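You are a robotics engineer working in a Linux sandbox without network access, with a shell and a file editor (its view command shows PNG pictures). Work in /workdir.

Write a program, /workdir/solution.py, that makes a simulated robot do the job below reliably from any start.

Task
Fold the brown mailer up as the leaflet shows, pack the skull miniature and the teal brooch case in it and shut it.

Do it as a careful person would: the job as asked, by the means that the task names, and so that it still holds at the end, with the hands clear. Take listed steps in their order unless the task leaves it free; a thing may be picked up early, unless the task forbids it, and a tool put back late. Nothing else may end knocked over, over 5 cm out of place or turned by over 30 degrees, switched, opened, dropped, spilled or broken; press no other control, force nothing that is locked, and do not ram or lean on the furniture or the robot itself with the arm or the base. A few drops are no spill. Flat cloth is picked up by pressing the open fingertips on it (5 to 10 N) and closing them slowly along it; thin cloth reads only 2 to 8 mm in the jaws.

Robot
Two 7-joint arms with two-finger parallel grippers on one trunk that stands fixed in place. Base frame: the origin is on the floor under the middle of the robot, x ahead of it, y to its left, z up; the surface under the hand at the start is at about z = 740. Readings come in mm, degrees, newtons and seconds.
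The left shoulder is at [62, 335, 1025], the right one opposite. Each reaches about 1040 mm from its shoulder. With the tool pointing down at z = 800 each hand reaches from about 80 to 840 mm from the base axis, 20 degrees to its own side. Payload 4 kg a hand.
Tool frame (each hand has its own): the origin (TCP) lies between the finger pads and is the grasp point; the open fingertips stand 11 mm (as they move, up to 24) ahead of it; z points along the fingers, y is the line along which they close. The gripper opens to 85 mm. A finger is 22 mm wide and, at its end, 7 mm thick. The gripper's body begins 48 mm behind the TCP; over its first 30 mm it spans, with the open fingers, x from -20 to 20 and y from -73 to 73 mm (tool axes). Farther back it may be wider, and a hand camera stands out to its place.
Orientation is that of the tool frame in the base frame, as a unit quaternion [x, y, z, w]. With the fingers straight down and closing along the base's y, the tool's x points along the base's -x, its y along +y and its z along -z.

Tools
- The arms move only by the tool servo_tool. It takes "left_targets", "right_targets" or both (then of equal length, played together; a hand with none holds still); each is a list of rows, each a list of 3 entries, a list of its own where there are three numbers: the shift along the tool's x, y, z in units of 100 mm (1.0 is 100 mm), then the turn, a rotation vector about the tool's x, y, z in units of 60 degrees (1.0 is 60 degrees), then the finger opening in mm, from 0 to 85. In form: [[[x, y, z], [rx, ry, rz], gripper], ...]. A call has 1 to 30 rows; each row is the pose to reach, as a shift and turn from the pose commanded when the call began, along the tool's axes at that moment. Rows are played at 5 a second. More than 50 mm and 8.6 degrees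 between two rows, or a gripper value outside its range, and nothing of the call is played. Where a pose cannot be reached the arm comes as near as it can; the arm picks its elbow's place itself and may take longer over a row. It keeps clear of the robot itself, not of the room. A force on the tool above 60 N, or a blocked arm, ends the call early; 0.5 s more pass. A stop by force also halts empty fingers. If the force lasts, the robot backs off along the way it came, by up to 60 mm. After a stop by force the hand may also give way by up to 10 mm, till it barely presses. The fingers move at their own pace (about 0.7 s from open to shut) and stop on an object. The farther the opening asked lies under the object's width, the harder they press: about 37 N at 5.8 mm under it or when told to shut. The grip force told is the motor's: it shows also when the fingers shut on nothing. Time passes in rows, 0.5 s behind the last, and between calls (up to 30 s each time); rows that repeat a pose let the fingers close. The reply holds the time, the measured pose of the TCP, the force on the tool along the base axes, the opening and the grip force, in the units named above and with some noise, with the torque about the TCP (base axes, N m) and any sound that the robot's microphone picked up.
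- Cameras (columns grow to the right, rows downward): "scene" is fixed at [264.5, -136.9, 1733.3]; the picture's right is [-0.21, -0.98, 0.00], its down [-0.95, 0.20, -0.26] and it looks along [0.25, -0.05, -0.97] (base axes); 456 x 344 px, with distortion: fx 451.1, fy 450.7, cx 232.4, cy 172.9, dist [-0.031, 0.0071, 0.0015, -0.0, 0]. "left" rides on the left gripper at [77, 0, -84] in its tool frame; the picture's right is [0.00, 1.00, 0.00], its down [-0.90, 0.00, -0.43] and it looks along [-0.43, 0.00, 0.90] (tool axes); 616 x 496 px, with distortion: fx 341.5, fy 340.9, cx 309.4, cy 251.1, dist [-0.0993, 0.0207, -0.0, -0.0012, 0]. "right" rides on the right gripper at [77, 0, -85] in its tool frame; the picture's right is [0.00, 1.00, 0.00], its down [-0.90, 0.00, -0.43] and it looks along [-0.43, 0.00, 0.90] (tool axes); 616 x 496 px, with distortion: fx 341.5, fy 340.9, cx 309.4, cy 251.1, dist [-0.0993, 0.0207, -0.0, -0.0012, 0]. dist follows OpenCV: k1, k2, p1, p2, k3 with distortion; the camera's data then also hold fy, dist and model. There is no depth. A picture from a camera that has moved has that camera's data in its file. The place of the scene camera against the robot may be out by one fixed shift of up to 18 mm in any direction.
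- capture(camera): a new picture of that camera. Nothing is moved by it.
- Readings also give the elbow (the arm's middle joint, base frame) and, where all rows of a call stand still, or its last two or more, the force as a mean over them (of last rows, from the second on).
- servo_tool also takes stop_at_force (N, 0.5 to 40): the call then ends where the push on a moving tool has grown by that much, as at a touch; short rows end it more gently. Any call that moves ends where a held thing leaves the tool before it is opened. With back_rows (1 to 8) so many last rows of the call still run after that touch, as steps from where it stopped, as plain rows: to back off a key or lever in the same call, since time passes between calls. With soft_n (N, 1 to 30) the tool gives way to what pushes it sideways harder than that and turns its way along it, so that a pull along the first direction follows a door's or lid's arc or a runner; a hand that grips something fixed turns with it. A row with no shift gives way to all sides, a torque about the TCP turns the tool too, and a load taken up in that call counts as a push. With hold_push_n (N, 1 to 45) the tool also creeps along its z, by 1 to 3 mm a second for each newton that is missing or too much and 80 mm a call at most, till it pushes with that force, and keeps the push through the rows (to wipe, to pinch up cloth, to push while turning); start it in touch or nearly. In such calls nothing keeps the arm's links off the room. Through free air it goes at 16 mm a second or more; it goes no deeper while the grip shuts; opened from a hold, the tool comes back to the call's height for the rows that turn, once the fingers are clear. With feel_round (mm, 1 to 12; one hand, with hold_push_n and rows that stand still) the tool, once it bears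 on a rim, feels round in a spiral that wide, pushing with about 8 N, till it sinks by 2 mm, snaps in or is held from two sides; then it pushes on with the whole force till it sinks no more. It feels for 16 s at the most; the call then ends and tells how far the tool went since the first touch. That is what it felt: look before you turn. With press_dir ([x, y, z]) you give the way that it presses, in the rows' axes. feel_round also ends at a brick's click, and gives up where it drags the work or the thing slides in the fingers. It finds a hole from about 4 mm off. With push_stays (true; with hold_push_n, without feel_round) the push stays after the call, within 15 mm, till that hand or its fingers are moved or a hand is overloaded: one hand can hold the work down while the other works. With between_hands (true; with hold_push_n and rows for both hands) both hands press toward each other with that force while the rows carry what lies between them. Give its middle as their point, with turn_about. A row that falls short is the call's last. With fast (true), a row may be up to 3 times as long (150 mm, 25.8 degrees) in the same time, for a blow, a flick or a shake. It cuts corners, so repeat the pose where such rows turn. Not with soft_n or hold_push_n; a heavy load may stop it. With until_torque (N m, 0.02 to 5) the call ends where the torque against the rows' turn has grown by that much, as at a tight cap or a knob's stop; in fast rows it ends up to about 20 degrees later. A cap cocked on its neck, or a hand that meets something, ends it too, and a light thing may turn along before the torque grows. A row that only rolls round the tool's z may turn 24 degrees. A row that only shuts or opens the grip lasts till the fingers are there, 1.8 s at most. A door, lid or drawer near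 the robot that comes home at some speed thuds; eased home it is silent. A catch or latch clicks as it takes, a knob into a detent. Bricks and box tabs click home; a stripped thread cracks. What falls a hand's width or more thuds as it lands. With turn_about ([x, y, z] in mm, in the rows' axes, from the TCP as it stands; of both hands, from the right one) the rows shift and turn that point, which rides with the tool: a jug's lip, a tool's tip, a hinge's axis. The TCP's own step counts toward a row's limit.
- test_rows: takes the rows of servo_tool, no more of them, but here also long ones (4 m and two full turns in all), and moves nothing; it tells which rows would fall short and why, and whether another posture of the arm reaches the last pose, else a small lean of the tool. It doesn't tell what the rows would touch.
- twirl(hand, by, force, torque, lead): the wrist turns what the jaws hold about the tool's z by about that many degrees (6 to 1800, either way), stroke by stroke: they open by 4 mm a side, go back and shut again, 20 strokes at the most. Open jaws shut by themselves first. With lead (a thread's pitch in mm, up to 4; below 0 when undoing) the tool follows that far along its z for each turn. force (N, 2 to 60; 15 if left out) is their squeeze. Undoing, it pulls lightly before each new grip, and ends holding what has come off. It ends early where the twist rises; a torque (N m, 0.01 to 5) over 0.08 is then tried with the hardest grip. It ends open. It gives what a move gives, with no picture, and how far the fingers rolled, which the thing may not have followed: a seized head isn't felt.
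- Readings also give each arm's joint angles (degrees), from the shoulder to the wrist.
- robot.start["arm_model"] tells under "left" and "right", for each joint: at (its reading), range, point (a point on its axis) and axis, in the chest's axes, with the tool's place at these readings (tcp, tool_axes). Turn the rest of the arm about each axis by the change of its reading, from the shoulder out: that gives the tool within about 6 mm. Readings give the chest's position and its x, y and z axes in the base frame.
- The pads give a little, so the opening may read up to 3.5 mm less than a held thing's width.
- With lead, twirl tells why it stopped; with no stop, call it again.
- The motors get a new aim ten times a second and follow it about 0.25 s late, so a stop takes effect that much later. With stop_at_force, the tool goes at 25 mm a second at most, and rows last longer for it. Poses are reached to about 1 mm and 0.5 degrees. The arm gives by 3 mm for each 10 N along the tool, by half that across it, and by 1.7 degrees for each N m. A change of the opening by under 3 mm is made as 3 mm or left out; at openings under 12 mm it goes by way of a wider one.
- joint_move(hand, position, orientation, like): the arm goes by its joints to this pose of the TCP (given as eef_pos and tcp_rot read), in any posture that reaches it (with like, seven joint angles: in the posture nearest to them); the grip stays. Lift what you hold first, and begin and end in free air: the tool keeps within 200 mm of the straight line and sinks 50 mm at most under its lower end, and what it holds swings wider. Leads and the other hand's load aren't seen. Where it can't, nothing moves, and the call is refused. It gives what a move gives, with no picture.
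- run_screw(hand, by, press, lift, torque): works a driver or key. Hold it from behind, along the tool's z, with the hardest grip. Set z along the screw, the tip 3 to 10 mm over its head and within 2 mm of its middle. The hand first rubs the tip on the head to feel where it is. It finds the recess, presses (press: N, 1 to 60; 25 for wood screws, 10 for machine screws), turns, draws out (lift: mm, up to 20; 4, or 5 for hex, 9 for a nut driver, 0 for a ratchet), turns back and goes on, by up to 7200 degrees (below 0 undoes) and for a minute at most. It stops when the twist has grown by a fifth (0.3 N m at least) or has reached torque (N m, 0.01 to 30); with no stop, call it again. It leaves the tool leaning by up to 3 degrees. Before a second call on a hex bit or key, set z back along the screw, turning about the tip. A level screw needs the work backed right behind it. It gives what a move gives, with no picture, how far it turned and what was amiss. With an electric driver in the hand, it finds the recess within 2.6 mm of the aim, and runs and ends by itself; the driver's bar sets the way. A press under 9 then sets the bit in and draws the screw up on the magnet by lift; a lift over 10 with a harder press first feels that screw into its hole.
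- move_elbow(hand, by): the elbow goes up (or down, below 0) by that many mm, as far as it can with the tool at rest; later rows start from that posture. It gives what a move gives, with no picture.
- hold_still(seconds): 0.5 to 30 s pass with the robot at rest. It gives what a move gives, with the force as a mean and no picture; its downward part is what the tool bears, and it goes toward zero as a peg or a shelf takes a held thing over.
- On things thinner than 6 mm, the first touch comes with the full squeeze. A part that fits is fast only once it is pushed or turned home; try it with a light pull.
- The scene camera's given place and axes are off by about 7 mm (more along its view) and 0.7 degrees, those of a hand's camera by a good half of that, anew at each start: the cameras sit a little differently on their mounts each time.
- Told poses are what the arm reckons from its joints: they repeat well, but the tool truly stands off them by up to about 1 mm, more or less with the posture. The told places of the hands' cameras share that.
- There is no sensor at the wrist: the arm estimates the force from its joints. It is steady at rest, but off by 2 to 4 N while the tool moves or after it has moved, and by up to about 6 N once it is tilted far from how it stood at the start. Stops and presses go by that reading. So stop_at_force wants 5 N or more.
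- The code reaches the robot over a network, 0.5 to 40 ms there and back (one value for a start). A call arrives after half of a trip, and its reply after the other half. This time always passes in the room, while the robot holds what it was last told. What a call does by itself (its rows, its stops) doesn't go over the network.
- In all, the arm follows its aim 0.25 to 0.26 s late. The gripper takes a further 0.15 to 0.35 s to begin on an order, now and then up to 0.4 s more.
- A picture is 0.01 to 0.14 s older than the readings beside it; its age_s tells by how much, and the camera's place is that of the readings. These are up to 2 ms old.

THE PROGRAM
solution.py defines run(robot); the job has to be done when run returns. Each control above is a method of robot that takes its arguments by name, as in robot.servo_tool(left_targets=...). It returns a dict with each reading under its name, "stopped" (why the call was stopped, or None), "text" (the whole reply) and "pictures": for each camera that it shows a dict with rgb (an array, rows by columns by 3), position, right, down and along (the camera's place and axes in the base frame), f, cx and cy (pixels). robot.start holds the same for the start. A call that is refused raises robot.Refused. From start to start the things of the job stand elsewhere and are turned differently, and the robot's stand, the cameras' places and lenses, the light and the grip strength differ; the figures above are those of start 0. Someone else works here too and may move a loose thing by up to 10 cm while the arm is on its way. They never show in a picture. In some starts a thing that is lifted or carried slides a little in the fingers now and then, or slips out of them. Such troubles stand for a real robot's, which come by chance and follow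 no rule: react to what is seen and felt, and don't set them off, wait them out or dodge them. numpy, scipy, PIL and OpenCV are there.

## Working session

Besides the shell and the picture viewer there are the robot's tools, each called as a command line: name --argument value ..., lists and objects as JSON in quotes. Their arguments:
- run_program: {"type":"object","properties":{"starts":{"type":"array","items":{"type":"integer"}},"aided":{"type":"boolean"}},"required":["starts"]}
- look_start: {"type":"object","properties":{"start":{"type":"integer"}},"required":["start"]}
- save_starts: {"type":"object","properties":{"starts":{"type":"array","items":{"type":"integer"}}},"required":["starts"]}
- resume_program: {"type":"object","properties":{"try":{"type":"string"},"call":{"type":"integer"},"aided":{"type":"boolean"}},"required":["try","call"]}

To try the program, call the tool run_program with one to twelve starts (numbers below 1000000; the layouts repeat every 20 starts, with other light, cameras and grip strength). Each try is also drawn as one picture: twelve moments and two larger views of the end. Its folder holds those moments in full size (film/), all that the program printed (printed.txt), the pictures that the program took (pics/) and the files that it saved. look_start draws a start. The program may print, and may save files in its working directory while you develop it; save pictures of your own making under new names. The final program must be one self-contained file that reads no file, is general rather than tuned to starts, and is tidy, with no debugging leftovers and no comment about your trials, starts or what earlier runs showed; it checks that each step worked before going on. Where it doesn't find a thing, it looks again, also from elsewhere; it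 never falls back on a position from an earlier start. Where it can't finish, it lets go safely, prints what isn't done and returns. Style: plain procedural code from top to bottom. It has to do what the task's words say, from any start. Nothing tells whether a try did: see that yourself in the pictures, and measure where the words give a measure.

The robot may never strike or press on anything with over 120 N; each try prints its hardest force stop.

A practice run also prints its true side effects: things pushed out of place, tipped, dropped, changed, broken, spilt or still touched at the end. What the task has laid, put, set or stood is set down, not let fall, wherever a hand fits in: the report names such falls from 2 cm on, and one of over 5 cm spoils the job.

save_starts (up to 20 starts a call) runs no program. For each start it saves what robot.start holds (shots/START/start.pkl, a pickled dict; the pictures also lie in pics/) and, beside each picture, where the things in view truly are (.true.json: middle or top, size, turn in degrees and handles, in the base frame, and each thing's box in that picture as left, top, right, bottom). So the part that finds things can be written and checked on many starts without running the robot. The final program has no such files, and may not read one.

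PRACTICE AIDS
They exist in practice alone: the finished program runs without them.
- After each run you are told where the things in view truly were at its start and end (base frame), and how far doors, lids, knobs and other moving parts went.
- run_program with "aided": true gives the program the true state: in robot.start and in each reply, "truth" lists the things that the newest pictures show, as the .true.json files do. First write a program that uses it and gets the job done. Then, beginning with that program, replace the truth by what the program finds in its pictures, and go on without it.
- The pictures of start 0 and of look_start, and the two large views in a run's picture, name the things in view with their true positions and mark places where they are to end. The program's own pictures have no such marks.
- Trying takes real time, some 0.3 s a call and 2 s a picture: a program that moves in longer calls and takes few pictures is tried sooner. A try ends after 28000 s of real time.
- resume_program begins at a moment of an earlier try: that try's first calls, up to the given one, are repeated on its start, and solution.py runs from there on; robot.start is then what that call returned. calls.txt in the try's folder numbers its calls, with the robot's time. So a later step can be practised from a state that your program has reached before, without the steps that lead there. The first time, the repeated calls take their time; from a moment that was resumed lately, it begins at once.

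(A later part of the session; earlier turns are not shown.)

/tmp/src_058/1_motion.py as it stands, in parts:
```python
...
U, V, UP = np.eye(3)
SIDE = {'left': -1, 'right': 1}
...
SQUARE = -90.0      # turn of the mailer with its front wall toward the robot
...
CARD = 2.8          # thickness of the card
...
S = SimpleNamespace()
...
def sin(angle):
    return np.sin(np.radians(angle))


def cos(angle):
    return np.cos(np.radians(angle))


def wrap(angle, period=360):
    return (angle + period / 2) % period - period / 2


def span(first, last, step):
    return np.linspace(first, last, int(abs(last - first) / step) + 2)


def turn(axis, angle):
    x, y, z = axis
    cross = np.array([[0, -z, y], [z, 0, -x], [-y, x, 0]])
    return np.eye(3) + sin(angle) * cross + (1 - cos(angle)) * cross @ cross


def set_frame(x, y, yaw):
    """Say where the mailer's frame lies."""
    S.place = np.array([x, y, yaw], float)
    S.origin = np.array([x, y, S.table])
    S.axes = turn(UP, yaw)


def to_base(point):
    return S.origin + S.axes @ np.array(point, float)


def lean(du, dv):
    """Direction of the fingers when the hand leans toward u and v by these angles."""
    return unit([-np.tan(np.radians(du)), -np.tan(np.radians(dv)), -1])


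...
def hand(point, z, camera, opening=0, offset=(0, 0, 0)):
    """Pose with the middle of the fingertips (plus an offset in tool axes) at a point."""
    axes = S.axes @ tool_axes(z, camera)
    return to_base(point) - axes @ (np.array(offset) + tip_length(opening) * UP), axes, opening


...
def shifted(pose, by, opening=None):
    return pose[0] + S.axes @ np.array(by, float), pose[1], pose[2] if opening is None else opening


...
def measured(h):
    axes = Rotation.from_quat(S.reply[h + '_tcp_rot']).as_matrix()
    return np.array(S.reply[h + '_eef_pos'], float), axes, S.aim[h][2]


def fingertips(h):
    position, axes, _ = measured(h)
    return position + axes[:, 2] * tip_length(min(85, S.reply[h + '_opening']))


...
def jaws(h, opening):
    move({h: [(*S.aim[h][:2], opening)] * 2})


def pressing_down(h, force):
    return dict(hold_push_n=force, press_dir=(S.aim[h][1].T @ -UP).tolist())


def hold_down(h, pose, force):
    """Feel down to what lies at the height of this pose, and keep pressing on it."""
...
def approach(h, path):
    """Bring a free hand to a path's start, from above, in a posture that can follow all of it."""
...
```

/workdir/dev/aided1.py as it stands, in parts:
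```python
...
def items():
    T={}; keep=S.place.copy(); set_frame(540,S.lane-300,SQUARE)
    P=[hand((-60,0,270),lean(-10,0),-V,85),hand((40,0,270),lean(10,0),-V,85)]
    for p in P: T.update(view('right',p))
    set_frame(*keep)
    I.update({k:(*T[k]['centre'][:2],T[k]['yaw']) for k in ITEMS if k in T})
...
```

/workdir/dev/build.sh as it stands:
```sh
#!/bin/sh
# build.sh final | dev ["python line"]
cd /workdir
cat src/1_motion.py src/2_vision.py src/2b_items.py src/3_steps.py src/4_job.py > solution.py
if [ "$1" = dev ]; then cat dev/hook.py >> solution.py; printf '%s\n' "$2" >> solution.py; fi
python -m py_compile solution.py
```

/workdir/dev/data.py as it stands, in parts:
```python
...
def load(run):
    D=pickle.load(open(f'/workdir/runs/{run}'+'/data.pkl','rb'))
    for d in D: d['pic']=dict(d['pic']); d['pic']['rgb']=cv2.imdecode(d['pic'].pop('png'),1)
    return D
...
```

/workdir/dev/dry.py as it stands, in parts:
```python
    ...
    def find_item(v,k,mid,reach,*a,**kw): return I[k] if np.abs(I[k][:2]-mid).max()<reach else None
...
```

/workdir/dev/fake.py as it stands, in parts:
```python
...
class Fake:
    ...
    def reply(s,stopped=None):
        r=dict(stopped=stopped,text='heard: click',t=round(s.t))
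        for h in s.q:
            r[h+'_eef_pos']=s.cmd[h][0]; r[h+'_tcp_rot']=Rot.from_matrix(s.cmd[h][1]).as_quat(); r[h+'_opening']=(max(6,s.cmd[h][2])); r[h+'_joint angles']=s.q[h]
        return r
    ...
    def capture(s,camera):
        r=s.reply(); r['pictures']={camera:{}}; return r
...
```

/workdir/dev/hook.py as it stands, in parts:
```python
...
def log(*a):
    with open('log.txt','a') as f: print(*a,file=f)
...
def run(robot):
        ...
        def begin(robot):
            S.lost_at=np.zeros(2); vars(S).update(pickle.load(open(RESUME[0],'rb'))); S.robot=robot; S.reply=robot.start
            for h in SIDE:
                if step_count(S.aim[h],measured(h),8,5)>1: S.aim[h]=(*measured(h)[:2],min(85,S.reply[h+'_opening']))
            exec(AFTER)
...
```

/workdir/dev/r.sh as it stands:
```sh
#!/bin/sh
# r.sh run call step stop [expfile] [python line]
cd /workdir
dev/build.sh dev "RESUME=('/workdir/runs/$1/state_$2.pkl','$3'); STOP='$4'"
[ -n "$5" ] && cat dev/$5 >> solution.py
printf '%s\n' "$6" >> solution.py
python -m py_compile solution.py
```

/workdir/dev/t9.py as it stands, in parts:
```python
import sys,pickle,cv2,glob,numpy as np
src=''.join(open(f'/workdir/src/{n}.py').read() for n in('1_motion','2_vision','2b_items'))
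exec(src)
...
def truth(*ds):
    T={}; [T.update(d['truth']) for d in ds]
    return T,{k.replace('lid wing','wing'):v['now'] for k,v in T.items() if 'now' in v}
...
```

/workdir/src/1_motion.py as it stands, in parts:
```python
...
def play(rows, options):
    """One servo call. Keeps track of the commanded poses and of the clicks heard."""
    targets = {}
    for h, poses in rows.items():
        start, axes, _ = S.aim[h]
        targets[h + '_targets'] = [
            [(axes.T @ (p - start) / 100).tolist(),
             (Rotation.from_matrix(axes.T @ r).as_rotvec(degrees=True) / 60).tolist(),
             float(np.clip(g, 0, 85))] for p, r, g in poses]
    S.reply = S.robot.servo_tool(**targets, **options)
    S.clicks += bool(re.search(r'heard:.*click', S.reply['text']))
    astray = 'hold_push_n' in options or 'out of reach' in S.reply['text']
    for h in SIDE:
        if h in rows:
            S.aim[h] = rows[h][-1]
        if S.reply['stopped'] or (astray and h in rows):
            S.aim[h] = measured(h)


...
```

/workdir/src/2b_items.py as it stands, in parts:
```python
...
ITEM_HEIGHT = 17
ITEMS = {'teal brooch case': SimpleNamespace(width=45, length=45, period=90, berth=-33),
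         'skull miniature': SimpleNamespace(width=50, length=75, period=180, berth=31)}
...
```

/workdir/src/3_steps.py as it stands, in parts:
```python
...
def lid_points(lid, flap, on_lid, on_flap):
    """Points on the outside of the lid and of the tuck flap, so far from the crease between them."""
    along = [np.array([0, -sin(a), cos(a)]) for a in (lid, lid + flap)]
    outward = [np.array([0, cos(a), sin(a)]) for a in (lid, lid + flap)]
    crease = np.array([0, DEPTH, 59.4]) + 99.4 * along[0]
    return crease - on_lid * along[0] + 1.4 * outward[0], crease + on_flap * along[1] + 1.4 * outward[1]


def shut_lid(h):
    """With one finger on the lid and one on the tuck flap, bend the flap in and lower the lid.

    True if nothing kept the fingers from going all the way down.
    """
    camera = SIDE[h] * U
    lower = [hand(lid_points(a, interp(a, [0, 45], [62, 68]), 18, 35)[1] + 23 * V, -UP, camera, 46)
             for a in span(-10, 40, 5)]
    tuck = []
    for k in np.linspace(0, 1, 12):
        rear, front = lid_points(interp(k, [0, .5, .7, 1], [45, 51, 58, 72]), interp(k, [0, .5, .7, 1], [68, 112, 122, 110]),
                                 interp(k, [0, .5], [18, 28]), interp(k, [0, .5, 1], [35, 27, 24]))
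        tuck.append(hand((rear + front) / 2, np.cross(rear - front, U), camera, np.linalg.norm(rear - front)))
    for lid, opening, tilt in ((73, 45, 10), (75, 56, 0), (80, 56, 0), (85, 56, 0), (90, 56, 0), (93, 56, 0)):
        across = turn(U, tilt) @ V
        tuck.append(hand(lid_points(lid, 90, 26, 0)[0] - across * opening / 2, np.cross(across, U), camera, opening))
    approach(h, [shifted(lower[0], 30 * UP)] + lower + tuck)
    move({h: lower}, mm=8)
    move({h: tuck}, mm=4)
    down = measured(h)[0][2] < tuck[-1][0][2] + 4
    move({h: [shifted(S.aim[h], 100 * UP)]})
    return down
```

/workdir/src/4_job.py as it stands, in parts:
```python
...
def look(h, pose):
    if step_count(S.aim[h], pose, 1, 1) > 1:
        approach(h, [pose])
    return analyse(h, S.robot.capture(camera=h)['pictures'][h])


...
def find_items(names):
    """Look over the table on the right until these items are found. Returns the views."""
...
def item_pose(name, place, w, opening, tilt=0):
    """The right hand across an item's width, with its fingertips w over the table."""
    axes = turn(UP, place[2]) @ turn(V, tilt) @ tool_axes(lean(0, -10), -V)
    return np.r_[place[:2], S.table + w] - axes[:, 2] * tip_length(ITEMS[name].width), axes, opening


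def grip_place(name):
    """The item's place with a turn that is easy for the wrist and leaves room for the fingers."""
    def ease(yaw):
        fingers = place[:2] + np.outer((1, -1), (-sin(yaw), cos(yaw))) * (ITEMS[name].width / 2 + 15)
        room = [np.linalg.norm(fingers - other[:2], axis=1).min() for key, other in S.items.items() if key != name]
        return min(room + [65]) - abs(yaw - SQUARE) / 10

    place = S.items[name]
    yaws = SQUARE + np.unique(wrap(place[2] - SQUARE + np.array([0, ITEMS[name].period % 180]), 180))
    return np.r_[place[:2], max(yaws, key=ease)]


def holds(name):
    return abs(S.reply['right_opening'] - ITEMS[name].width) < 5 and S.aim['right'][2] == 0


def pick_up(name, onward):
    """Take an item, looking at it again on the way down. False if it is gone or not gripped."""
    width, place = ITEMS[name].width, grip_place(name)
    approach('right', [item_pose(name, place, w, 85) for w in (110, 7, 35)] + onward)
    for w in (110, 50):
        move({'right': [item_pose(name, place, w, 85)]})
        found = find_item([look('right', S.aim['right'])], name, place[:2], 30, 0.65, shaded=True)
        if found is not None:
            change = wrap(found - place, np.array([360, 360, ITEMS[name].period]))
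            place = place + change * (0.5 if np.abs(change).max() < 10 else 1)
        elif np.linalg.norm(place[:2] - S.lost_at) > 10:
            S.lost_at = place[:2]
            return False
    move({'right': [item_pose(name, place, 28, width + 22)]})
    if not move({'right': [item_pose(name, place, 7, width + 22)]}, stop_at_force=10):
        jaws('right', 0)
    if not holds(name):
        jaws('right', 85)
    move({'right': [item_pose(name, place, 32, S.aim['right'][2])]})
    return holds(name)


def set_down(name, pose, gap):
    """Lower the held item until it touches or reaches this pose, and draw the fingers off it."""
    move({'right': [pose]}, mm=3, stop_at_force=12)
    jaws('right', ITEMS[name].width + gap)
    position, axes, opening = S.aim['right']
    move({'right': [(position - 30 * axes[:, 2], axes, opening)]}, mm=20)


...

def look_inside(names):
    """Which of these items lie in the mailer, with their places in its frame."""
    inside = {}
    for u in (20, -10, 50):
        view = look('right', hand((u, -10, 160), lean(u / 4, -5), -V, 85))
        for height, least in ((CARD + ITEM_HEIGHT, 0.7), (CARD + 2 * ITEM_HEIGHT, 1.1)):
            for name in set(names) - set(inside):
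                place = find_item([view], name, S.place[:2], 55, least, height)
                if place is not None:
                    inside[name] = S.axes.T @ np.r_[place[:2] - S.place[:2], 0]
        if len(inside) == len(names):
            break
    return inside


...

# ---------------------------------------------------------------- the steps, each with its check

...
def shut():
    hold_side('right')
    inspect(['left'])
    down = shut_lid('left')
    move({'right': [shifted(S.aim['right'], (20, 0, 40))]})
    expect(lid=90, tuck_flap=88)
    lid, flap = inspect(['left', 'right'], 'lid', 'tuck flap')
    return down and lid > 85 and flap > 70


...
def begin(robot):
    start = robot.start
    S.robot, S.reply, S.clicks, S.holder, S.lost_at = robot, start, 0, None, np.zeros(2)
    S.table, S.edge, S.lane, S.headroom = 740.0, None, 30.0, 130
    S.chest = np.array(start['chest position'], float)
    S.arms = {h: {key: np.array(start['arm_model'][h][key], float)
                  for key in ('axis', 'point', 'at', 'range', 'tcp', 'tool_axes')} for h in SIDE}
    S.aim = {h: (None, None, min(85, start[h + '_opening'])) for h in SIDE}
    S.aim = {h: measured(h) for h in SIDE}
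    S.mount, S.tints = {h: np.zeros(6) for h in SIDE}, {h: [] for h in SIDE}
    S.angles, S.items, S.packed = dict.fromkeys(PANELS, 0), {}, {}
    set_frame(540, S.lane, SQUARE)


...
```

View /workdir/view/s.png

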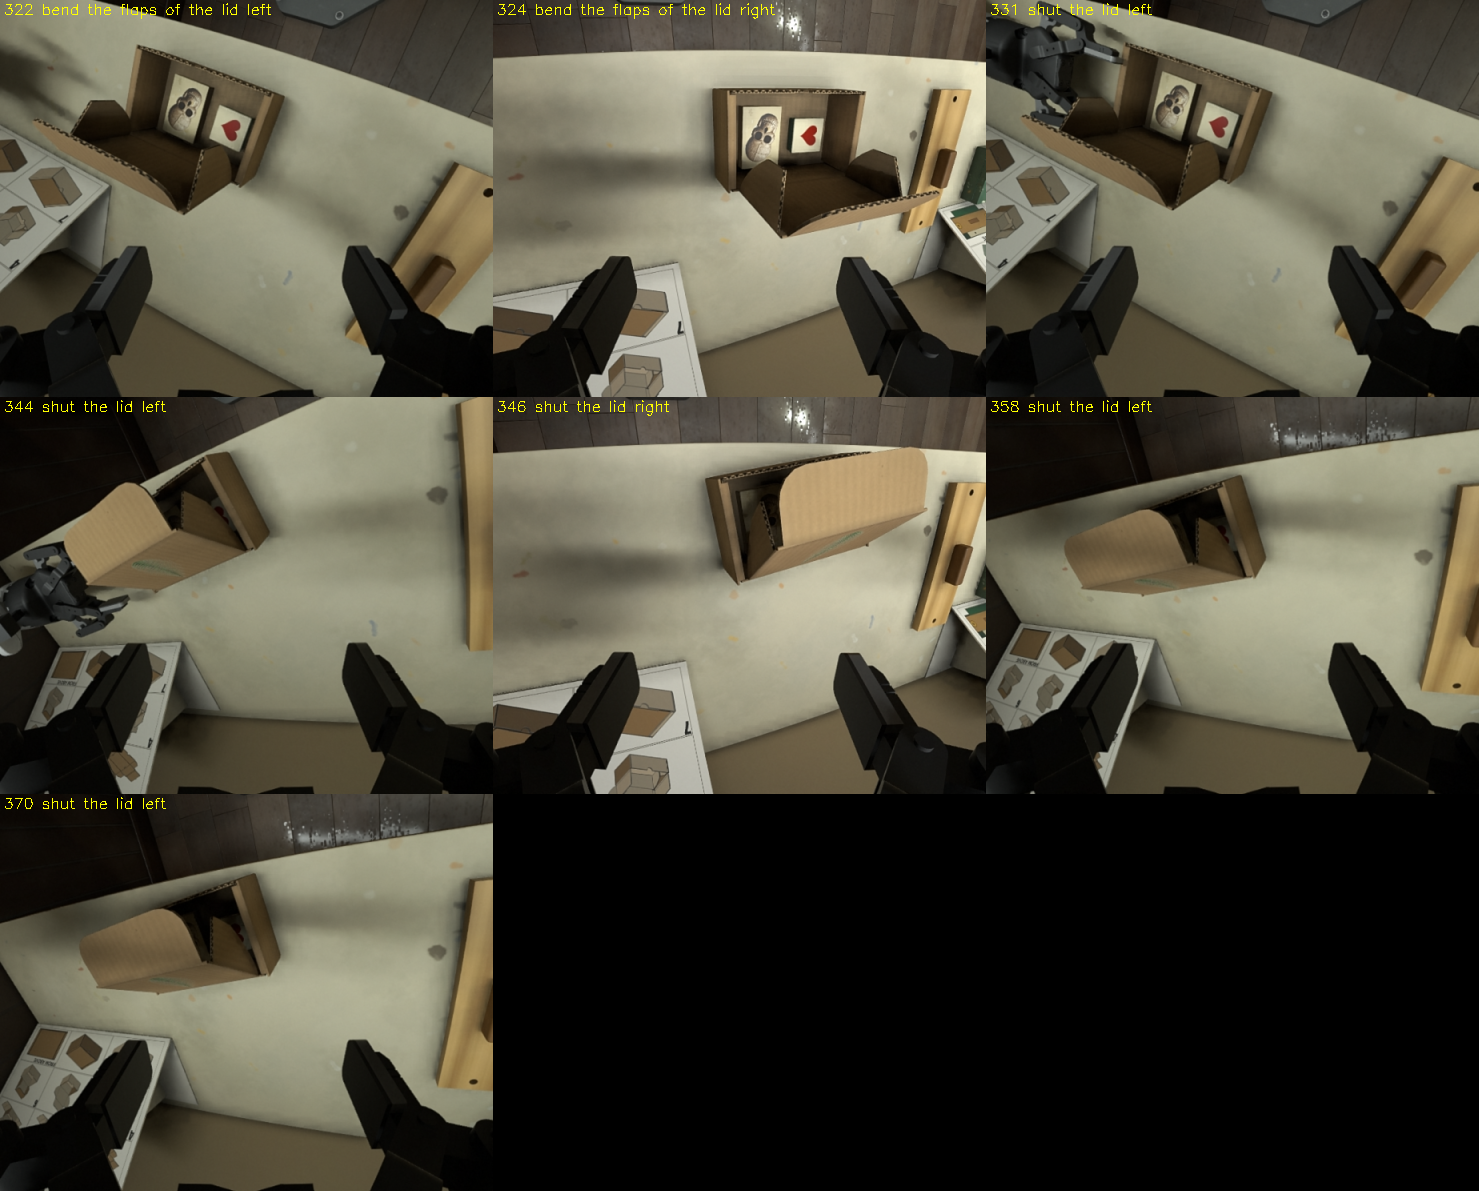

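```bash
cd /workdir; python - <<'E'
import pickle,numpy as np
from scipy.spatial.transform import Rotation as R
np.set_printoptions(precision=1,suppress=True)
run='060_start44'
C=pickle.load(open(f'runs/{run}/calls.pkl','rb'))
aim={}
def meas(r,h): return np.array(r[h+'_eef_pos']),R.from_quat(r[h+'_tcp_rot']).as_matrix()
shown=0
for n,tag,name,kw,r in C:
    if name=='servo_tool':
        for h in('left','right'):
            rows=kw.get(h+'_targets')
            if h not in aim: aim[h]=meas(r,h); continue
            if rows:
                p,A=aim[h]; d,w,g=rows[-1]; aim[h]=(p+A@np.array(d)*100,A@R.from_rotvec(np.array(w)*60,degrees=True).as_matrix())
            if r['stopped'] or (rows and 'hold_push_n' in kw): aim[h]=meas(r,h)
            if rows and 'hold_push_n' in kw and shown<3: shown+=1; print([l for l in r['text'].split('\n') if not l.startswith(('left_','right_','chest'))])
            e=meas(r,h)[0]-aim[h][0]
            if rows and np.linalg.norm(e)>2.5: print(n,tag[:18],h,e,np.array(r[h+'_contact_force']))
    elif name=='joint_move': aim[kw['hand']]=meas(r,kw['hand'])
E
```

```text
['t: 130.5', "left joints allow a turn about the tool's z of: [220.0, -180.0]"]
93 fold the back wall right [-4.2 -0.3  2. ] [-5.1 -3.   6.3]
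['t: 178.8', "right joints allow a turn about the tool's z of: [310.0, -100.0]"]
111 fold the back wall left [3.  0.8 4.3] [4.1 1.3 8.3]
['t: 198.9', "left joints allow a turn about the tool's z of: [260.0, -190.0]"]
113 fold the back wall left [ -7.6  -2.1 -24.5] [1.2 1.3 0.1]
114 fold the back wall left [ -6.9  -2.4 -23.1] [0.6 0.7 0.4]
116 fold the front wal left [ -7.   -3.2 -23.2] [-0.8  0.4  1. ]
117 fold the front wal left [ -9.5  -0.6 -23.5] [-0.1  1.1  0.6]
118 fold the front wal left [ -9.2   0.3 -25. ] [0.7 0.4 0.1]
119 fold the front wal left [-8.9 -1.7 -8.2] [-2.4  2.7 35.4]
129 fold the front wal right [-6.2 -2.3  6. ] [-14.6  -3.3  16. ]
131 fold the front wal right [  4.5   0.6 -22.2] [1.8 1.2 0.1]
154 fold the left ears left [-2.4  0.9 -0.2] [-0.5  0.7  0.6]
197 lock the right sid right [0.  0.4 9.3] [-0.6 -2.  16.9]
201 lock the right sid right [-0.1  0.7  8.4] [-2.5  0.2 14.7]
211 lock the left side left [-1.1  0.6  2.4] [-1.3 -1.1  4.5]
212 lock the left side left [-2.   1.6  0.2] [0.3 1.8 0.9]
217 lock the left side left [-1.5  0.8  8.5] [-3.2  2.4 16.2]
221 lock the left side left [-1.2  0.4  8.5] [-3.2 -0.1 15.5]
273 bend the flaps of  left [-2.   1.6  0.3] [0.5 0.2 1.3]
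285 bend the flaps of  left [0.3 0.9 5.1] [2.1 1.2 6.8]
316 shut the lid right [ -0.5  -0.4 -13.7] [ 2.5  5.5 -5.8]
319 shut the lid right [ -0.4   4.4 -12.4] [3.5 1.1 0.6]
```

```bash
cd /workdir; python - <<'E'
def sub(f,a,b):
    p=f'src/{f}.py'; s=open(p).read(); assert s.count(a)==1,(f,a,s.count(a)); open(p,'w').write(s.replace(a,b))
sub('1_motion',"""    astray = 'hold_push_n' in options or 'out of reach' in S.reply['text']
    for h in SIDE:
        if h in rows:
            S.aim[h] = rows[h][-1]
        if S.reply['stopped'] or (astray and h in rows):
            S.aim[h] = measured(h)
""","""    for h, poses in rows.items():
        # A held push shifts the commanded pose, which is known again only when the hand is off the work.
        pushed = S.pushing[h] or 'hold_push_n' in options
        S.pushing[h] = pushed and np.linalg.norm(poses[-1][0] - S.aim[h][0]) < 30
        S.aim[h] = poses[-1]
        if pushed or 'out of reach' in S.reply['text']:
            S.aim[h] = measured(h)
    if S.reply['stopped']:
        S.aim = {h: measured(h) for h in SIDE}
""")
sub('4_job',"    S.mount, S.tints = ","    S.pushing = dict.fromkeys(SIDE, False)\n    S.mount, S.tints = ")
s=open('dev/hook.py').read().replace("S.lost_at=np.zeros(2);","S.lost_at=np.zeros(2); S.pushing=dict.fromkeys(SIDE,False);")
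open('dev/hook.py','w').write(s)
E
cat > dev/exp_tuck.py <<'E'
def tang(tag,h='left'):
    A={}
    for c in('scene','right','left'):
        r=S.robot.robot.capture(camera=c); t=r['truth']; t=t['things'] if isinstance(t,dict) else t
        A.update({x['name'].replace('brown mailer ',''):x for x in t})
        if 'lid' in A and 'tuck flap' in A: break
    L,F=(A.get(k,{}).get('now',np.nan) for k in('lid','tuck flap'))
    log(tag,f'L={L:.0f} F={F:.0f} tip v{51.5-99.4*sin(L)-51*sin(L+F):.0f} w{59.4+99.4*cos(L)+51*cos(L+F):.0f}',S.axes.T@(fingertips(h)-S.origin),'g',round(S.aim[h][2],1),S.reply[h+'_opening'],S.axes.T@S.reply[h+'_contact_force'],A.get('brown mailer',{}).get('centre'))
_move=move; _shut=shut_lid; ON=[0]; ERR=(0,0,0); STEP=1
def move(ways,*a,**k):
    if ON[0] and k.get('mm',99)<=4 and STEP:
        for i,p in enumerate(ways['left']): _move({'left':[p]},*a,**k); tang(i)
        return False
    r=_move(ways,*a,**k)
    if ON[0] and k.get('mm',99)<=8: tang('-')
    return r
def shut_lid(h):
    old=S.place.copy(); set_frame(*to_base((ERR[0],ERR[1],0))[:2],S.place[2]+ERR[2]); ON[0]=1
    try: return _shut(h)
    finally: ON[0]=0; set_frame(*old)
E
dev/r.sh 060_start49 324 'shut the lid' '' exp_tuck.py "STEPS[-1]=STEPS[-1][:3]+(1,)"
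```

```text
(no output)
```

resume_program --try "060_start49" --call 324 --aided true

```text
start 49: the program ran to its end; ended at 666 s after 57 calls; force stops 0; side effects: none; picture: runs/061_start49/film.png
truly, at the start (base frame, mm): brown mailer middle [534.0, 51.0, 741.0], turned -64.0 degrees; skull miniature middle [509.0, -217.0, 748.0], turned -139.0 degrees; brown mailer inside top [538.0, 53.0, 743.0], turned -64.0 degrees; teal brooch case middle [616.0, -231.0, 748.0], turned 44.0 degrees; brown mailer left outer wall middle [485.0, 152.0, 741.0], turned to -0.0 degrees (shut 90.0, open 0.0); brown mailer left back ear middle [561.0, 178.0, 741.0], turned to 0.0 degrees (shut 90.0, open 0.0); brown mailer left wall top middle [471.0, 182.0, 741.0], turned to -0.0 degrees (shut 90.0, open 0.0); brown mailer left inner wall middle [457.0, 210.0, 741.0], turned to -0.0 degrees (shut 90.0, open 0.0); brown mailer back wall middle [607.0, 86.0, 741.0], turned to -0.0 degrees (shut 90.0, open 0.0); brown mailer left front ear middle [418.0, 109.0, 741.0], turned to -0.0 degrees (shut 90.0, open 0.0); brown mailer left lid wing middle [637.0, 205.0, 741.0], turned to 0.0 degrees (shut 90.0, open 0.0); brown mailer front wall middle [462.0, 16.0, 741.0], turned to 0.0 degrees (shut 90.0, open 0.0); brown mailer lid middle [678.0, 121.0, 741.0], turned to -0.0 degrees (shut 90.0, open 0.0); brown mailer right back ear middle [650.0, -7.0, 741.0], turned to 0.0 degrees (shut 90.0, open 0.0); brown mailer right outer wall middle [583.0, -50.0, 741.0], turned to -0.0 degrees (shut 90.0, open 0.0); brown mailer tuck flap middle [745.0, 153.0, 741.0], turned to -0.0 degrees (shut 90.0, open 0.0)
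truly, at the end (base frame, mm): brown mailer right wall top middle [509.0, -8.0, 799.0], turned to 94.4 degrees (shut 90.0, open 0.0); brown mailer left wall top middle [516.0, 152.0, 799.0], turned to 90.6 degrees (shut 90.0, open 0.0); brown mailer right lid wing middle [511.0, 5.0, 777.0], turned to 103.2 degrees (shut 90.0, open 0.0); brown mailer right outer wall middle [509.0, -11.0, 771.0], turned to 89.5 degrees (shut 90.0, open 0.0); brown mailer right inner wall middle [510.0, -4.0, 771.0], turned to 84.9 degrees (shut 90.0, open 0.0); brown mailer left lid wing middle [517.0, 140.0, 776.0], turned to 99.5 degrees (shut 90.0, open 0.0); brown mailer left outer wall middle [516.0, 156.0, 771.0], turned to 89.5 degrees (shut 90.0, open 0.0); brown mailer left inner wall middle [516.0, 148.0, 771.0], turned to 88.7 degrees (shut 90.0, open 0.0); brown mailer lid middle [513.0, 72.0, 797.0], turned to 91.5 degrees (shut 90.0, open 0.0); brown mailer back wall middle [564.0, 70.0, 771.0], turned to 91.1 degrees (shut 90.0, open 0.0); brown mailer tuck flap middle [464.0, 74.0, 770.0], turned to 88.0 degrees (shut 90.0, open 0.0); brown mailer front wall middle [461.0, 74.0, 770.0], turned to 89.3 degrees (shut 90.0, open 0.0); press platen middle [598.0, 405.0, 761.0], turned 0.0 degrees; leaflet middle [772.0, -281.0, 873.0], turned -92.0 degrees; yellow painting block middle [500.0, 590.0, 749.0], turned -90.0 degrees
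truly, parts that move: brown mailer left outer wall turns from 90 (shut) to 0 (open) degrees: -0 at the start, -0 to 90.3 on the way, 89.5 at the end; brown mailer left back ear turns from 90 (shut) to 0 (open) degrees: 0 at the start, -78.8 to 159.1 on the way, 89.4 at the end; brown mailer left wall top turns from 90 (shut) to 0 (open) degrees: -0 at the start, -0 to 99.2 on the way, 90.6 at the end; brown mailer left inner wall turns from 90 (shut) to 0 (open) degrees: -0 at the start, -0 to 108.9 on the way, 88.7 at the end; brown mailer back wall turns from 90 (shut) to 0 (open) degrees: -0 at the start, -0 to 165 on the way, 91.1 at the end; brown mailer left front ear turns from 90 (shut) to 0 (open) degrees: -0 at the start, -67.8 to 171.7 on the way, 89.4 at the end; brown mailer left lid wing turns from 90 (shut) to 0 (open) degrees: 0 at the start, 0 to 172 on the way, 99.5 at the end; brown mailer front wall turns from 90 (shut) to 0 (open) degrees: 0 at the start, 0 to 157.9 on the way, 89.3 at the end
The mailer is folded, packed and shut.
```

```bash
cd /workdir; cat runs/061*/log.txt
```

```text
== shut the lid call 0 t 598.6 clock 1261
    7 [513.8  80.  -91.7] [-0.2  1.   0.3] [86, 86] 
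- L=35 F=71 tip v-55 w126 [ -0.3 -23.2 127.6] g 46.0 46.4 [0.3 1.1 2.1] [514.0, 79.0, 741.0]
0 L=42 F=69 tip v-62 w116 [ -0.3 -28.3 119. ] g 46.5 46.4 [-0.2  0.5  3. ] [514.0, 79.0, 741.0]
1 L=44 F=74 tip v-62 w107 [ -0.3 -27.2 114.9] g 44.6 44.5 [-1.   1.   2.1] [514.0, 79.0, 741.0]
2 L=44 F=84 tip v-58 w100 [ -0.3 -25.3 111.4] g 42.4 42.1 [ 0.8 -0.3  3. ] [514.0, 79.0, 741.0]
3 L=45 F=90 tip v-55 w94 [ -0.3 -23.8 108.8] g 39.9 40.6 [-0.5 -0.5  3.2] [514.0, 79.0, 741.0]
4 L=46 F=95 tip v-52 w88 [ -0.5 -23.1 106. ] g 37.3 38.2 [ 1.7 -0.   3.5] [514.0, 79.0, 741.0]
5 L=48 F=102 tip v-47 w82 [ -0.2 -20.7 104.3] g 34.5 35.1 [-2.6 -1.7  5.2] [514.0, 79.0, 741.0]
6 L=49 F=107 tip v-44 w77 [ -0.1 -20.2 101.6] g 32.1 33.9 [-0.9 -1.3  4.3] [514.0, 79.0, 741.0]
7 L=53 F=115 tip v-38 w69 [ -0.1 -20.1  95. ] g 30.0 32.4 [0.9 1.6 2. ] [514.0, 79.0, 741.0]
8 L=56 F=116 tip v-38 w64 [ -0.2 -22.4  90.9] g 29.0 31.6 [-0.2 -0.6  1.5] [514.0, 79.0, 741.0]
9 L=61 F=115 tip v-39 w57 [ -0.  -25.3  85.7] g 30.1 31.2 [ 0.3 -0.5  2.6] [514.0, 79.0, 741.0]
10 L=66 F=113 tip v-40 w50 [ -0.2 -27.5  79.8] g 31.2 30.8 [ 0.  -0.8  3.8] [514.0, 79.0, 741.0]
11 L=70 F=116 tip v-37 w42 [  0.1 -28.9  74.8] g 32.3 28.9 [-0.   1.6  1.4] [514.0, 79.0, 741.0]
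12 L=70 F=103 tip v-48 w42 [ -0.5 -39.7  77.8] g 45.0 45.6 [-0.6  1.9  2.7] [514.0, 79.0, 741.0]
13 L=72 F=103 tip v-48 w39 [  0.1 -46.8  79.9] g 56.0 56.2 [-1.4  0.9  2.5] [514.0, 79.0, 741.0]
14 L=78 F=100 tip v-48 w29 [  0.3 -48.3  72.9] g 56.0 56.2 [-1.3  0.4  3.5] [514.0, 79.0, 741.0]
15 L=83 F=96 tip v-48 w20 [  0.3 -49.1  66.8] g 56.0 56.2 [-0.6  1.7  4.1] [514.0, 79.0, 741.0]
16 L=89 F=91 tip v-48 w11 [  0.3 -49.7  60.5] g 56.0 56.2 [-0.9  2.   1.9] [514.0, 79.0, 741.0]
17 L=92 F=88 tip v-48 w6 [  0.1 -49.7  56.9] g 56.0 56.2 [-0.7  1.2  2. ] [514.0, 79.0, 741.0]
    38 [513.9  74.5 -93. ] [ 0.9  2.5 -1. ] [220, 229] L=90/92 TF=86/88
end t 666.4 clock 1438
```

```bash
cd /workdir; grep -h " 55 " runs/05[0-8]*/log.txt runs/060*/log.txt | grep -v None | awk '{print $4}' | sort -n | head -5 | tr '\n' ' '; echo; grep -h " 55 " runs/05[0-8]*/log.txt runs/060*/log.txt | grep None | awk '{print $4}' | sort -n | tail -5 | tr '\n' ' '; echo; grep -h " 30 " runs/060*/log.txt | grep "teal\|skull" | awk '{print $4}' | sort -n | head -8 | tr '\n' ' '; sed -n 3,22p runs/060_start54/log.txt
python - <<'E'
def sub(f,a,b):
    p=f'src/{f}.py'; s=open(p).read(); assert s.count(a)==1,(f,a,s.count(a)); open(p,'w').write(s.replace(a,b))
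s=open('src/3_steps.py').read()
i=s.index("    camera = SIDE[h] * U\n    lower")
open('src/3_steps.py','w').write(s[:i]+'''    def pinch(lid, flap, on_lid, on_flap):
        rear, front = lid_points(lid, flap, on_lid, on_flap)
        return hand((rear + front) / 2, np.cross(rear - front, U), camera, np.linalg.norm(rear - front))

    def press(lid, opening, tilt):
        across = turn(U, tilt) @ V
        return hand(lid_points(lid, 90, 26, 0)[0] - across * opening / 2, np.cross(across, U), camera, opening)

    camera = SIDE[h] * U
    lower = [hand(lid_points(a, interp(a, [0, 45], [62, 68]), 18, 35)[1] + 23 * V, -UP, camera, 46)
             for a in span(-10, 40, 5)]
    bend = [pinch(*row) for row in np.linspace((45, 68, 18, 35), (51, 112, 28, 27), 7)] + [pinch(54, 121, 28, 26)]
    enter = [pinch(*row) for row in np.linspace((58, 122, 28, 26), (70, 115, 28, 24), 4)]
    home = [press(73, 45, 10)] + [press(lid, 56, 0) for lid in (75, 80, 85, 90, 93)]
    approach(h, [shifted(lower[0], 30 * UP)] + lower + bend + enter + home)
    move({h: lower}, mm=8)
    move({h: bend + bend[-1:] * 4}, mm=4)       # the jaws lag, and the flap must be bent before it meets the wall
    move({h: enter + home}, mm=4)
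    down = measured(h)[0][2] < home[-1][0][2] + 4
    move({h: [shifted(S.aim[h], 100 * UP)]})
    return down
''')
sub('4_job',"    move({'right': [shifted(S.aim['right'], (20, 0, 40))]})\n","    move({'right': [shifted(S.aim['right'], 25 * UP), shifted(S.aim['right'], (25, 0, 50))]})\n")
sub('4_job',"""    if not move({'right': [item_pose(name, place, 7, width + 22)]}, stop_at_force=10):
        jaws('right', 0)
    if not holds(name):
        jaws('right', 85)
    move({'right': [item_pose(name, place, 32, S.aim['right'][2])]})
    return holds(name)
""","""    if not move({'right': [item_pose(name, place, 7, width + 22)]}, stop_at_force=10):
        jaws('right', 0)
    if not holds(name):
        jaws('right', 85)
    move({'right': [item_pose(name, place, 32, S.aim['right'][2])]})
    return holds(name)
""")
E
```

```text
0.87 1.33 1.46 1.56 1.64 
0.51 0.56 0.57 0.79 0.84 
0.68 0.82 0.82 0.84 0.87 0.87 0.87 0.89 == make room for the mailer call 23 t 34.6 clock 47
      27 skull 260 1.31 0.42 [ 510.9 -282.5  176. ] [-0.1  1.5  0. ]
      27 teal  260 1.36 1.34 [ 630.3 -296.6   33. ] [-2.7  1.4 -1. ]
      34 skull 30 1.50 [ 510.8 -283.5  176. ] [-0.2  0.5  0. ]
      36 skull 30 1.33 [ 510.7 -284.5  176. ] [-0.3 -0.5  0. ]
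      picked 40 True 49.9
      in hand 42 [-1.2 -0.2 19.4] tilt 0 yaw 90.0
      49 skull 260 1.41 1.54 [ 525.  -378.5   90. ] [-1.   1.5  0. ]
      49 teal  260 1.33 1.31 [ 630.3 -296.6   33. ] [-2.7  1.4 -1. ]
      52 teal  30 1.55 [ 631.7 -297.5   34. ] [-1.3  0.5  0. ]
      54 teal  30 1.31 [ 621.2 -295.5   34. ] [ 5.2 -1.5  0. ]
      picked 58 False 84.7
      62 skull 260 1.44 1.54 [ 525.5 -379.    90. ] [-0.5  1.   0. ]
      62 teal  260 1.38 1.42 [ 582.9 -286.5   34. ] [-0.1 -0.5 -1. ]
      65 teal  30 1.55 [ 582.7 -286.    34. ] [-0.3 -0.  -1. ]
      67 teal  30 1.36 [ 582.  -286.8   35. ] [-1.  -0.8  0. ]
      picked 71 True 44.9
      in hand 73 [-2.  -0.3 20.3] tilt 0 yaw 90.0
      80 skull 260 1.43 1.54 [ 525.5 -379.5   90. ] [-0.5  0.5  0. ]
      80 teal  260 1.35 1.43 [ 584.5 -478.     0. ] [-1.5  2.   0. ]
```

```bash
cd /workdir; python - <<'E'
def sub(f,a,b):
    p=f'src/{f}.py'; s=open(p).read(); assert s.count(a)==1,(f,a,s.count(a)); open(p,'w').write(s.replace(a,b))
s=open('src/4_job.py').read()
i,j=s.index("def grip_place"),s.index("def holds")
s=s[:i]+'''def finger_room(name, place):
    """How far the fingers would be from the other item and the mailer's walls, with the item at this place."""
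    fingers = place[:2] + np.outer((1, -1), (cos(place[2]), sin(place[2]))) * (ITEMS[name].width / 2 + 15)
    things = [(other, np.array([ITEMS[key].width, ITEMS[key].length]) / 2)
              for key, other in S.items.items() if key != name] + [(S.place, (115, 75))]
    beyond = [np.abs((fingers - middle[:2]) @ turn(UP, middle[2])[:2, :2]) - half for middle, half in things]
    return np.linalg.norm(np.maximum(beyond, 0), axis=2).min()


def grip_place(name):
    """The item's place with a turn that is easy for the wrist and leaves room for the fingers."""
    place = S.items[name]
    yaws = SQUARE + wrap(place[2] - SQUARE + np.array([0, ITEMS[name].period]), 180)
    return max((np.r_[place[:2], yaw] for yaw in yaws),
               key=lambda grip: min(25, finger_room(name, grip)) - abs(grip[2] - SQUARE) / 10)


def drag_clear(name, place):
    """Slide an item to a freer place with a fingertip on its top."""
    spots = [place + (60 * cos(a), 60 * sin(a), 0) for a in range(180, 361, 30)]
    spot = max(spots, key=lambda s: min(40, finger_room(name, s)) - 0.3 * abs(s[0] - S.edge - 115))
    top, end = (item_pose(name, where, ITEM_HEIGHT + 3, 0) for where in (place, spot))
    approach('right', [shifted(top, 80 * UP), top, end])
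    hold_down('right', top, 8)
    move({'right': [(np.r_[end[0][:2], S.aim['right'][0][2]], *end[1:])]}, mm=5, **pressing_down('right', 8))
    move({'right': [shifted(S.aim['right'], 80 * UP)]})


'''+s[j:]
i,j=s.index("def look_inside"),s.index("# ---------------------------------------------------------------- the steps")
s=s[:i]+'''def look_inside(name, least):
    """True if the item lies in the mailer, on its floor or on the other item. Notes how far to the right."""
    for u in (20, -10, 50):
        view = look('right', hand((u, -10, 160), lean(u / 4, -5), -V, 85))
        for height, score in ((CARD + ITEM_HEIGHT, least), (CARD + 2 * ITEM_HEIGHT, 1.1)):
            place = find_item([view], name, S.place[:2], 55, score, height)
            if place is not None:
                S.packed[name] = S.axes[:2, 0] @ (place[:2] - S.place[:2])
                return True
    return False


def pack(name):
    def over(u, w, tilt):
        return item_pose(name, np.r_[to_base((u, 3, 0))[:2], S.place[2]], w, 0, tilt)

    berth = ITEMS[name].berth
    for taken in S.packed.values():
        berth = np.copysign(berth, -taken)
    tilt = -12 * np.sign(berth)
    way = [over(190, 32, 0), over(150, 88, 0), over(berth / 2, 88, tilt), over(berth, 45, tilt), over(berth, 26, tilt)]
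    find_items([key for key in ITEMS if key not in S.packed])
    if not pick_up(name, way):
        return False
    move({'right': way[:3]})
    carried = holds(name)
    if carried:
        move({'right': way[3:]}, mm=20)
        set_down(name, over(berth, 15, tilt), 7)
        move({'right': [shifted(way[2], 12 * UP, S.aim['right'][2])]}, mm=20)
    return look_inside(name, 0.65 if carried else 0.9)


'''+s[j:]
open('src/4_job.py','w').write(s)
sub('4_job',"""    approach('right', [item_pose(name, place, w, 85) for w in (110, 7, 35)] + onward)
""","""    if finger_room(name, place) < 12:
        drag_clear(name, place)
        return False
    approach('right', [item_pose(name, place, w, 85) for w in (110, 7, 35)] + onward)
""")
sub('4_job',"False if it is gone or not gripped.","False if it is gone, hemmed in or not gripped.")
E
cat > dev/exp_drop.py <<'E'
_pack=pack; DROPS=[]
def pack(name):
    if DROPS:
        u,w=DROPS.pop(0)
        over=lambda u,w:item_pose(name, np.r_[to_base((u, 3, 0))[:2], S.place[2]], w, 0)
        way=[over(190,32),over(max(u,150),w),over(u,w)]
        find_items([key for key in ITEMS if key not in S.packed])
        if not pick_up(name,way): DROPS.insert(0,(u,w)); return False
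        move({'right':way}); jaws('right',70); move({'right':[shifted(S.aim['right'],80*UP)]})
        S.robot.capture(camera='right'); log('DROPPED',u,w,S.robot.truth.get(name))
        return look_inside(name,.9)
    return _pack(name)
STEPS=[(w,pack if s is _pack else s,a,9 if s is _pack else t) for w,s,a,t in STEPS]
E
dev/r.sh 060_start49 253 'pack the skull miniature' '' exp_drop.py "DROPS=[(130,70),(100,88)]; AFTER='S.packed={k:v[0] for k,v in S.packed.items()}'"
```

```text
(no output)
```

resume_program --try "060_start49" --call 253 --aided true

```text
start 49: the program ran to its end; ended at 731 s after 179 calls; force stops 0; side effects: skull miniature was dropped, not set down; skull miniature was let fall 6 cm into its place; picture: runs/062_start49/film.png
truly, at the start (base frame, mm): brown mailer middle [534.0, 51.0, 741.0], turned -64.0 degrees; skull miniature middle [509.0, -217.0, 748.0], turned -139.0 degrees; brown mailer inside top [538.0, 53.0, 743.0], turned -64.0 degrees; teal brooch case middle [616.0, -231.0, 748.0], turned 44.0 degrees; brown mailer left outer wall middle [485.0, 152.0, 741.0], turned to -0.0 degrees (shut 90.0, open 0.0); brown mailer left back ear middle [561.0, 178.0, 741.0], turned to 0.0 degrees (shut 90.0, open 0.0); brown mailer left wall top middle [471.0, 182.0, 741.0], turned to -0.0 degrees (shut 90.0, open 0.0); brown mailer left inner wall middle [457.0, 210.0, 741.0], turned to -0.0 degrees (shut 90.0, open 0.0); brown mailer back wall middle [607.0, 86.0, 741.0], turned to -0.0 degrees (shut 90.0, open 0.0); brown mailer left front ear middle [418.0, 109.0, 741.0], turned to -0.0 degrees (shut 90.0, open 0.0); brown mailer left lid wing middle [637.0, 205.0, 741.0], turned to 0.0 degrees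 (shut 90.0, open 0.0); brown mailer front wall middle [462.0, 16.0, 741.0], turned to 0.0 degrees (shut 90.0, open 0.0); brown mailer lid middle [678.0, 121.0, 741.0], turned to -0.0 degrees (shut 90.0, open 0.0); brown mailer right back ear middle [650.0, -7.0, 741.0], turned to 0.0 degrees (shut 90.0, open 0.0); brown mailer right outer wall middle [583.0, -50.0, 741.0], turned to -0.0 degrees (shut 90.0, open 0.0); brown mailer tuck flap middle [745.0, 153.0, 741.0], turned to -0.0 degrees (shut 90.0, open 0.0)
truly, at the end (base frame, mm): brown mailer middle [511.0, 79.0, 741.0], turned -91.0 degrees; skull miniature middle [483.0, -36.0, 765.0], turned 3.0 degrees; brown mailer inside top [515.0, 79.0, 743.0], turned -91.0 degrees; teal brooch case middle [516.0, 114.0, 751.0], turned -2.0 degrees; brown mailer left lid wing middle [564.0, 172.0, 850.0], turned to 1.2 degrees (shut 90.0, open 0.0); brown mailer right lid wing middle [562.0, -14.0, 850.0], turned to 1.3 degrees (shut 90.0, open 0.0); brown mailer tuck flap middle [563.0, 79.0, 925.0], turned to 0.1 degrees (shut 90.0, open 0.0); brown mailer left wall top middle [512.0, 159.0, 799.0], turned to 90.9 degrees (shut 90.0, open 0.0); brown mailer right wall top middle [510.0, -1.0, 799.0], turned to 92.6 degrees (shut 90.0, open 0.0); brown mailer left outer wall middle [512.0, 163.0, 771.0], turned to 89.5 degrees (shut 90.0, open 0.0); brown mailer left inner wall middle [512.0, 156.0, 771.0], turned to 88.4 degrees (shut 90.0, open 0.0); brown mailer lid middle [563.0, 79.0, 849.0], turned to 0.9 degrees (shut 90.0, open 0.0); brown mailer right front ear middle [481.0, -1.0, 769.0], turned to 89.4 degrees (shut 90.0, open 0.0); brown mailer right outer wall middle [510.0, -4.0, 771.0], turned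 to 89.5 degrees (shut 90.0, open 0.0); brown mailer right inner wall middle [510.0, 3.0, 771.0], turned to 86.6 degrees (shut 90.0, open 0.0); brown mailer left back ear middle [541.0, 159.0, 769.0], turned to 89.4 degrees (shut 90.0, open 0.0)
truly, parts that move: brown mailer left outer wall turns from 90 (shut) to 0 (open) degrees: -0 at the start, -0 to 90.3 on the way, 89.5 at the end; brown mailer left back ear turns from 90 (shut) to 0 (open) degrees: 0 at the start, -78.8 to 159.1 on the way, 89.4 at the end; brown mailer left wall top turns from 90 (shut) to 0 (open) degrees: -0 at the start, -0 to 99.2 on the way, 90.9 at the end; brown mailer left inner wall turns from 90 (shut) to 0 (open) degrees: -0 at the start, -0 to 108.9 on the way, 88.4 at the end; brown mailer back wall turns from 90 (shut) to 0 (open) degrees: -0 at the start, -0 to 165 on the way, 89.3 at the end; brown mailer left front ear turns from 90 (shut) to 0 (open) degrees: -0 at the start, -67.8 to 171.7 on the way, 89.4 at the end; brown mailer left lid wing turns from 90 (shut) to 0 (open) degrees: 0 at the start, 0 to 1.5 on the way, 1.2 at the end; brown mailer front wall turns from 90 (shut) to 0 (open) degrees: 0 at the start, 0 to 157.9 on the way, 90 at the end
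check failed: pack the skull miniature
check failed: pack the skull miniature
Trouble: not found: the skull miniature
Trouble: not found: the skull miniature
Trouble: not found: the skull miniature
Trouble: not found: the skull miniature
Trouble: not found: the skull miniature
Trouble: not found: the skull miniature
Trouble: not found: the skull miniature
Not done: pack the skull miniature, bend the flaps of the lid, shut the lid.
```

```bash
cd /workdir; cut -c1-260 runs/062*/log.txt
```

```text
== pack the skull miniature call 0 t 480.6 clock 861
      4 skull 260 1.36 0.79 [ 505. -265.   89.] [ 1.  3. -1.]
      7 skull 30 1.51 [ 505. -267.   90.] [1. 1. 0.]
      9 skull 30 1.19 [ 504.  -267.5   90. ] [0.  0.5 0. ]
      picked 13 True 49.9
  ! 14 ['stopped in row 5 (right hand): the held thing left the tool; the commanded pose is now the measured one']
DROPPED 130 70 {'name': 'skull miniature', 'centre': [507.0, -156.0, 748.0], 'size': [50.0, 75.0, 17.0], 'yaw': -90.0, 'tilt': 0, 'foot_top_z': [740.0, 757.0]}
      20 skull 55 0.56 None ([507.0, -156.0, 748.0], -90.0)
      20 skull 55 0.85 None ([507.0, -156.0, 748.0], -90.0)
      22 skull 55 0.33 None ([507.0, -156.0, 748.0], -90.0)
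      22 skull 55 0.52 None ([507.0, -156.0, 748.0], -90.0)
      24 skull 55 0.51 None ([507.0, -156.0, 748.0], -90.0)
      24 skull 55 0.77 None ([507.0, -156.0, 748.0], -90.0)
  FAILED 24
      28 skull 260 1.10 0.37 [ 508.5 -154.5   90. ] [1.5 1.5 0. ]
      31 skull 30 1.37 [ 508. -155.   90.] [1. 1. 0.]
      33 skull 30 1.08 [ 506.8 -154.2   90. ] [-0.2  1.8  0. ]
      picked 37 True 49.9
DROPPED 100 88 {'name': 'skull miniature', 'centre': [483.0, -36.0, 765.0], 'size': [50.0, 75.0, 17.0], 'yaw': 3.0, 'tilt': 90, 'foot_top_z': [740.0, 790.0]}
      43 skull 55 0.57 None ([483.0, -36.0, 765.0], 3.0)
      43 skull 55 0.85 None ([483.0, -36.0, 765.0], 3.0)
      45 skull 55 0.43 None ([483.0, -36.0, 765.0], 3.0)
      45 skull 55 0.57 None ([483.0, -36.0, 765.0], 3.0)
      47 skull 55 0.50 None ([483.0, -36.0, 765.0], 3.0)
      47 skull 55 0.79 None ([483.0, -36.0, 765.0], 3.0)
  FAILED 47
      51 skull 260 0.42 0.36 None ([483.0, -36.0, 765.0], 3.0)
      53 skull 260 0.42 0.32 0.26 None ([483.0, -36.0, 765.0], 3.0)
      55 skull 260 0.42 0.36 0.37 0.42 None ([483.0, -36.0, 765.0], 3.0)
      57 skull 260 0.42 0.17 0.56 0.14 0.47 None ([483.0, -36.0, 765.0], 3.0)
  TROUBLE 57 not found: the skull miniature
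    65 [511.   80.4 -90.7] [-0.   1.4  0.3] [75, 77] 
      69 skull 260 0.37 0.33 None ([483.0, -36.0, 765.0], 3.0)
      71 skull 260 0.45 0.59 0.27 None ([483.0, -36.0, 765.0], 3.0)
      73 skull 260 0.37 0.33 0.34 0.42 None ([483.0, -36.0, 765.0], 3.0)
      75 skull 260 0.45 0.59 0.53 0.14 0.51 None ([483.0, -36.0, 765.0], 3.0)
  TROUBLE 75 not found: the skull miniature
    83 [510.7  80.2 -90.7] [-0.3  1.2  0.3] [82, 69] 
      87 skull 260 0.43 0.44 None ([483.0, -36.0, 765.0], 3.0)
      89 skull 260 0.50 0.60 0.41 None ([483.0, -36.0, 765.0], 3.0)
      91 skull 260 0.43 0.44 0.34 0.38 None ([483.0, -36.0, 765.0], 3.0)
      93 skull 260 0.50 0.60 0.61 0.33 0.49 None ([483.0, -36.0, 765.0], 3.0)
  TROUBLE 93 not found: the skull miniature
    101 [510.6  80.1 -90.7] [-0.4  1.1  0.3] [78, 73] 
      105 skull 260 0.42 0.33 None ([483.0, -36.0, 765.0], 3.0)
      107 skull 260 0.47 0.53 0.41 None ([483.0, -36.0, 765.0], 3.0)
      109 skull 260 0.42 0.33 0.36 0.39 None ([483.0, -36.0, 765.0], 3.0)
      111 skull 260 0.47 0.53 0.60 0.30 0.53 None ([483.0, -36.0, 765.0], 3.0)
  TROUBLE 111 not found: the skull miniature
    119 [510.7  80.1 -90.7] [-0.3  1.1  0.3] [73, 70] 
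      123 skull 260 0.53 0.34 None ([483.0, -36.0, 765.0], 3.0)
      125 skull 260 0.38 0.61 0.38 None ([483.0, -36.0, 765.0], 3.0)
      127 skull 260 0.61 0.34 0.37 0.39 None ([483.0, -36.0, 765.0], 3.0)
      129 skull 260 0.38 0.61 0.58 0.33 0.47 None ([483.0, -36.0, 765.0], 3.0)
  TROUBLE 129 not found: the skull miniature
    137 [510.5  80.1 -90.8] [-0.5  1.1  0.2] [85, 74] 
      141 skull 260 0.49 0.33 None ([483.0, -36.0, 765.0], 3.0)
      143 skull 260 0.41 0.61 0.36 None ([483.0, -36.0, 765.0], 3.0)
      145 skull 260 0.57 0.33 0.31 0.39 None ([483.0, -36.0, 765.0], 3.0)
      147 skull 260 0.38 0.61 0.56 0.30 0.47 None ([483.0, -36.0, 765.0], 3.0)
  TROUBLE 147 not found: the skull miniature
    155 [510.6  80.2 -90.7] [-0.4  1.2  0.3] [76, 72] 
      159 skull 260 0.38 0.43 None ([483.0, -36.0, 765.0], 3.0)
      161 skull 260 0.48 0.59 0.41 None ([483.0, -36.0, 765.0], 3.0)
      163 skull 260 0.38 0.43 0.35 0.39 None ([483.0, -36.0, 765.0], 3.0)
      165 skull 260 0.48 0.60 0.60 0.32 0.50 None ([483.0, -36.0, 765.0], 3.0)
  TROUBLE 165 not found: the skull miniature
    173 [510.5  80.1 -90.7] [-0.5  1.1  0.3] [75, 76] 
end t 731.1 clock 1257
```

```bash
cd /workdir; sed -i "s/jaws('right',70)/jaws('right',58)/" dev/exp_drop.py; dev/r.sh 060_start49 253 'pack the skull miniature' '' exp_drop.py "DROPS=[(190,32),(122,12)]; AFTER='S.packed={k:v[0] for k,v in S.packed.items()}'"
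```

```text
(no output)
```

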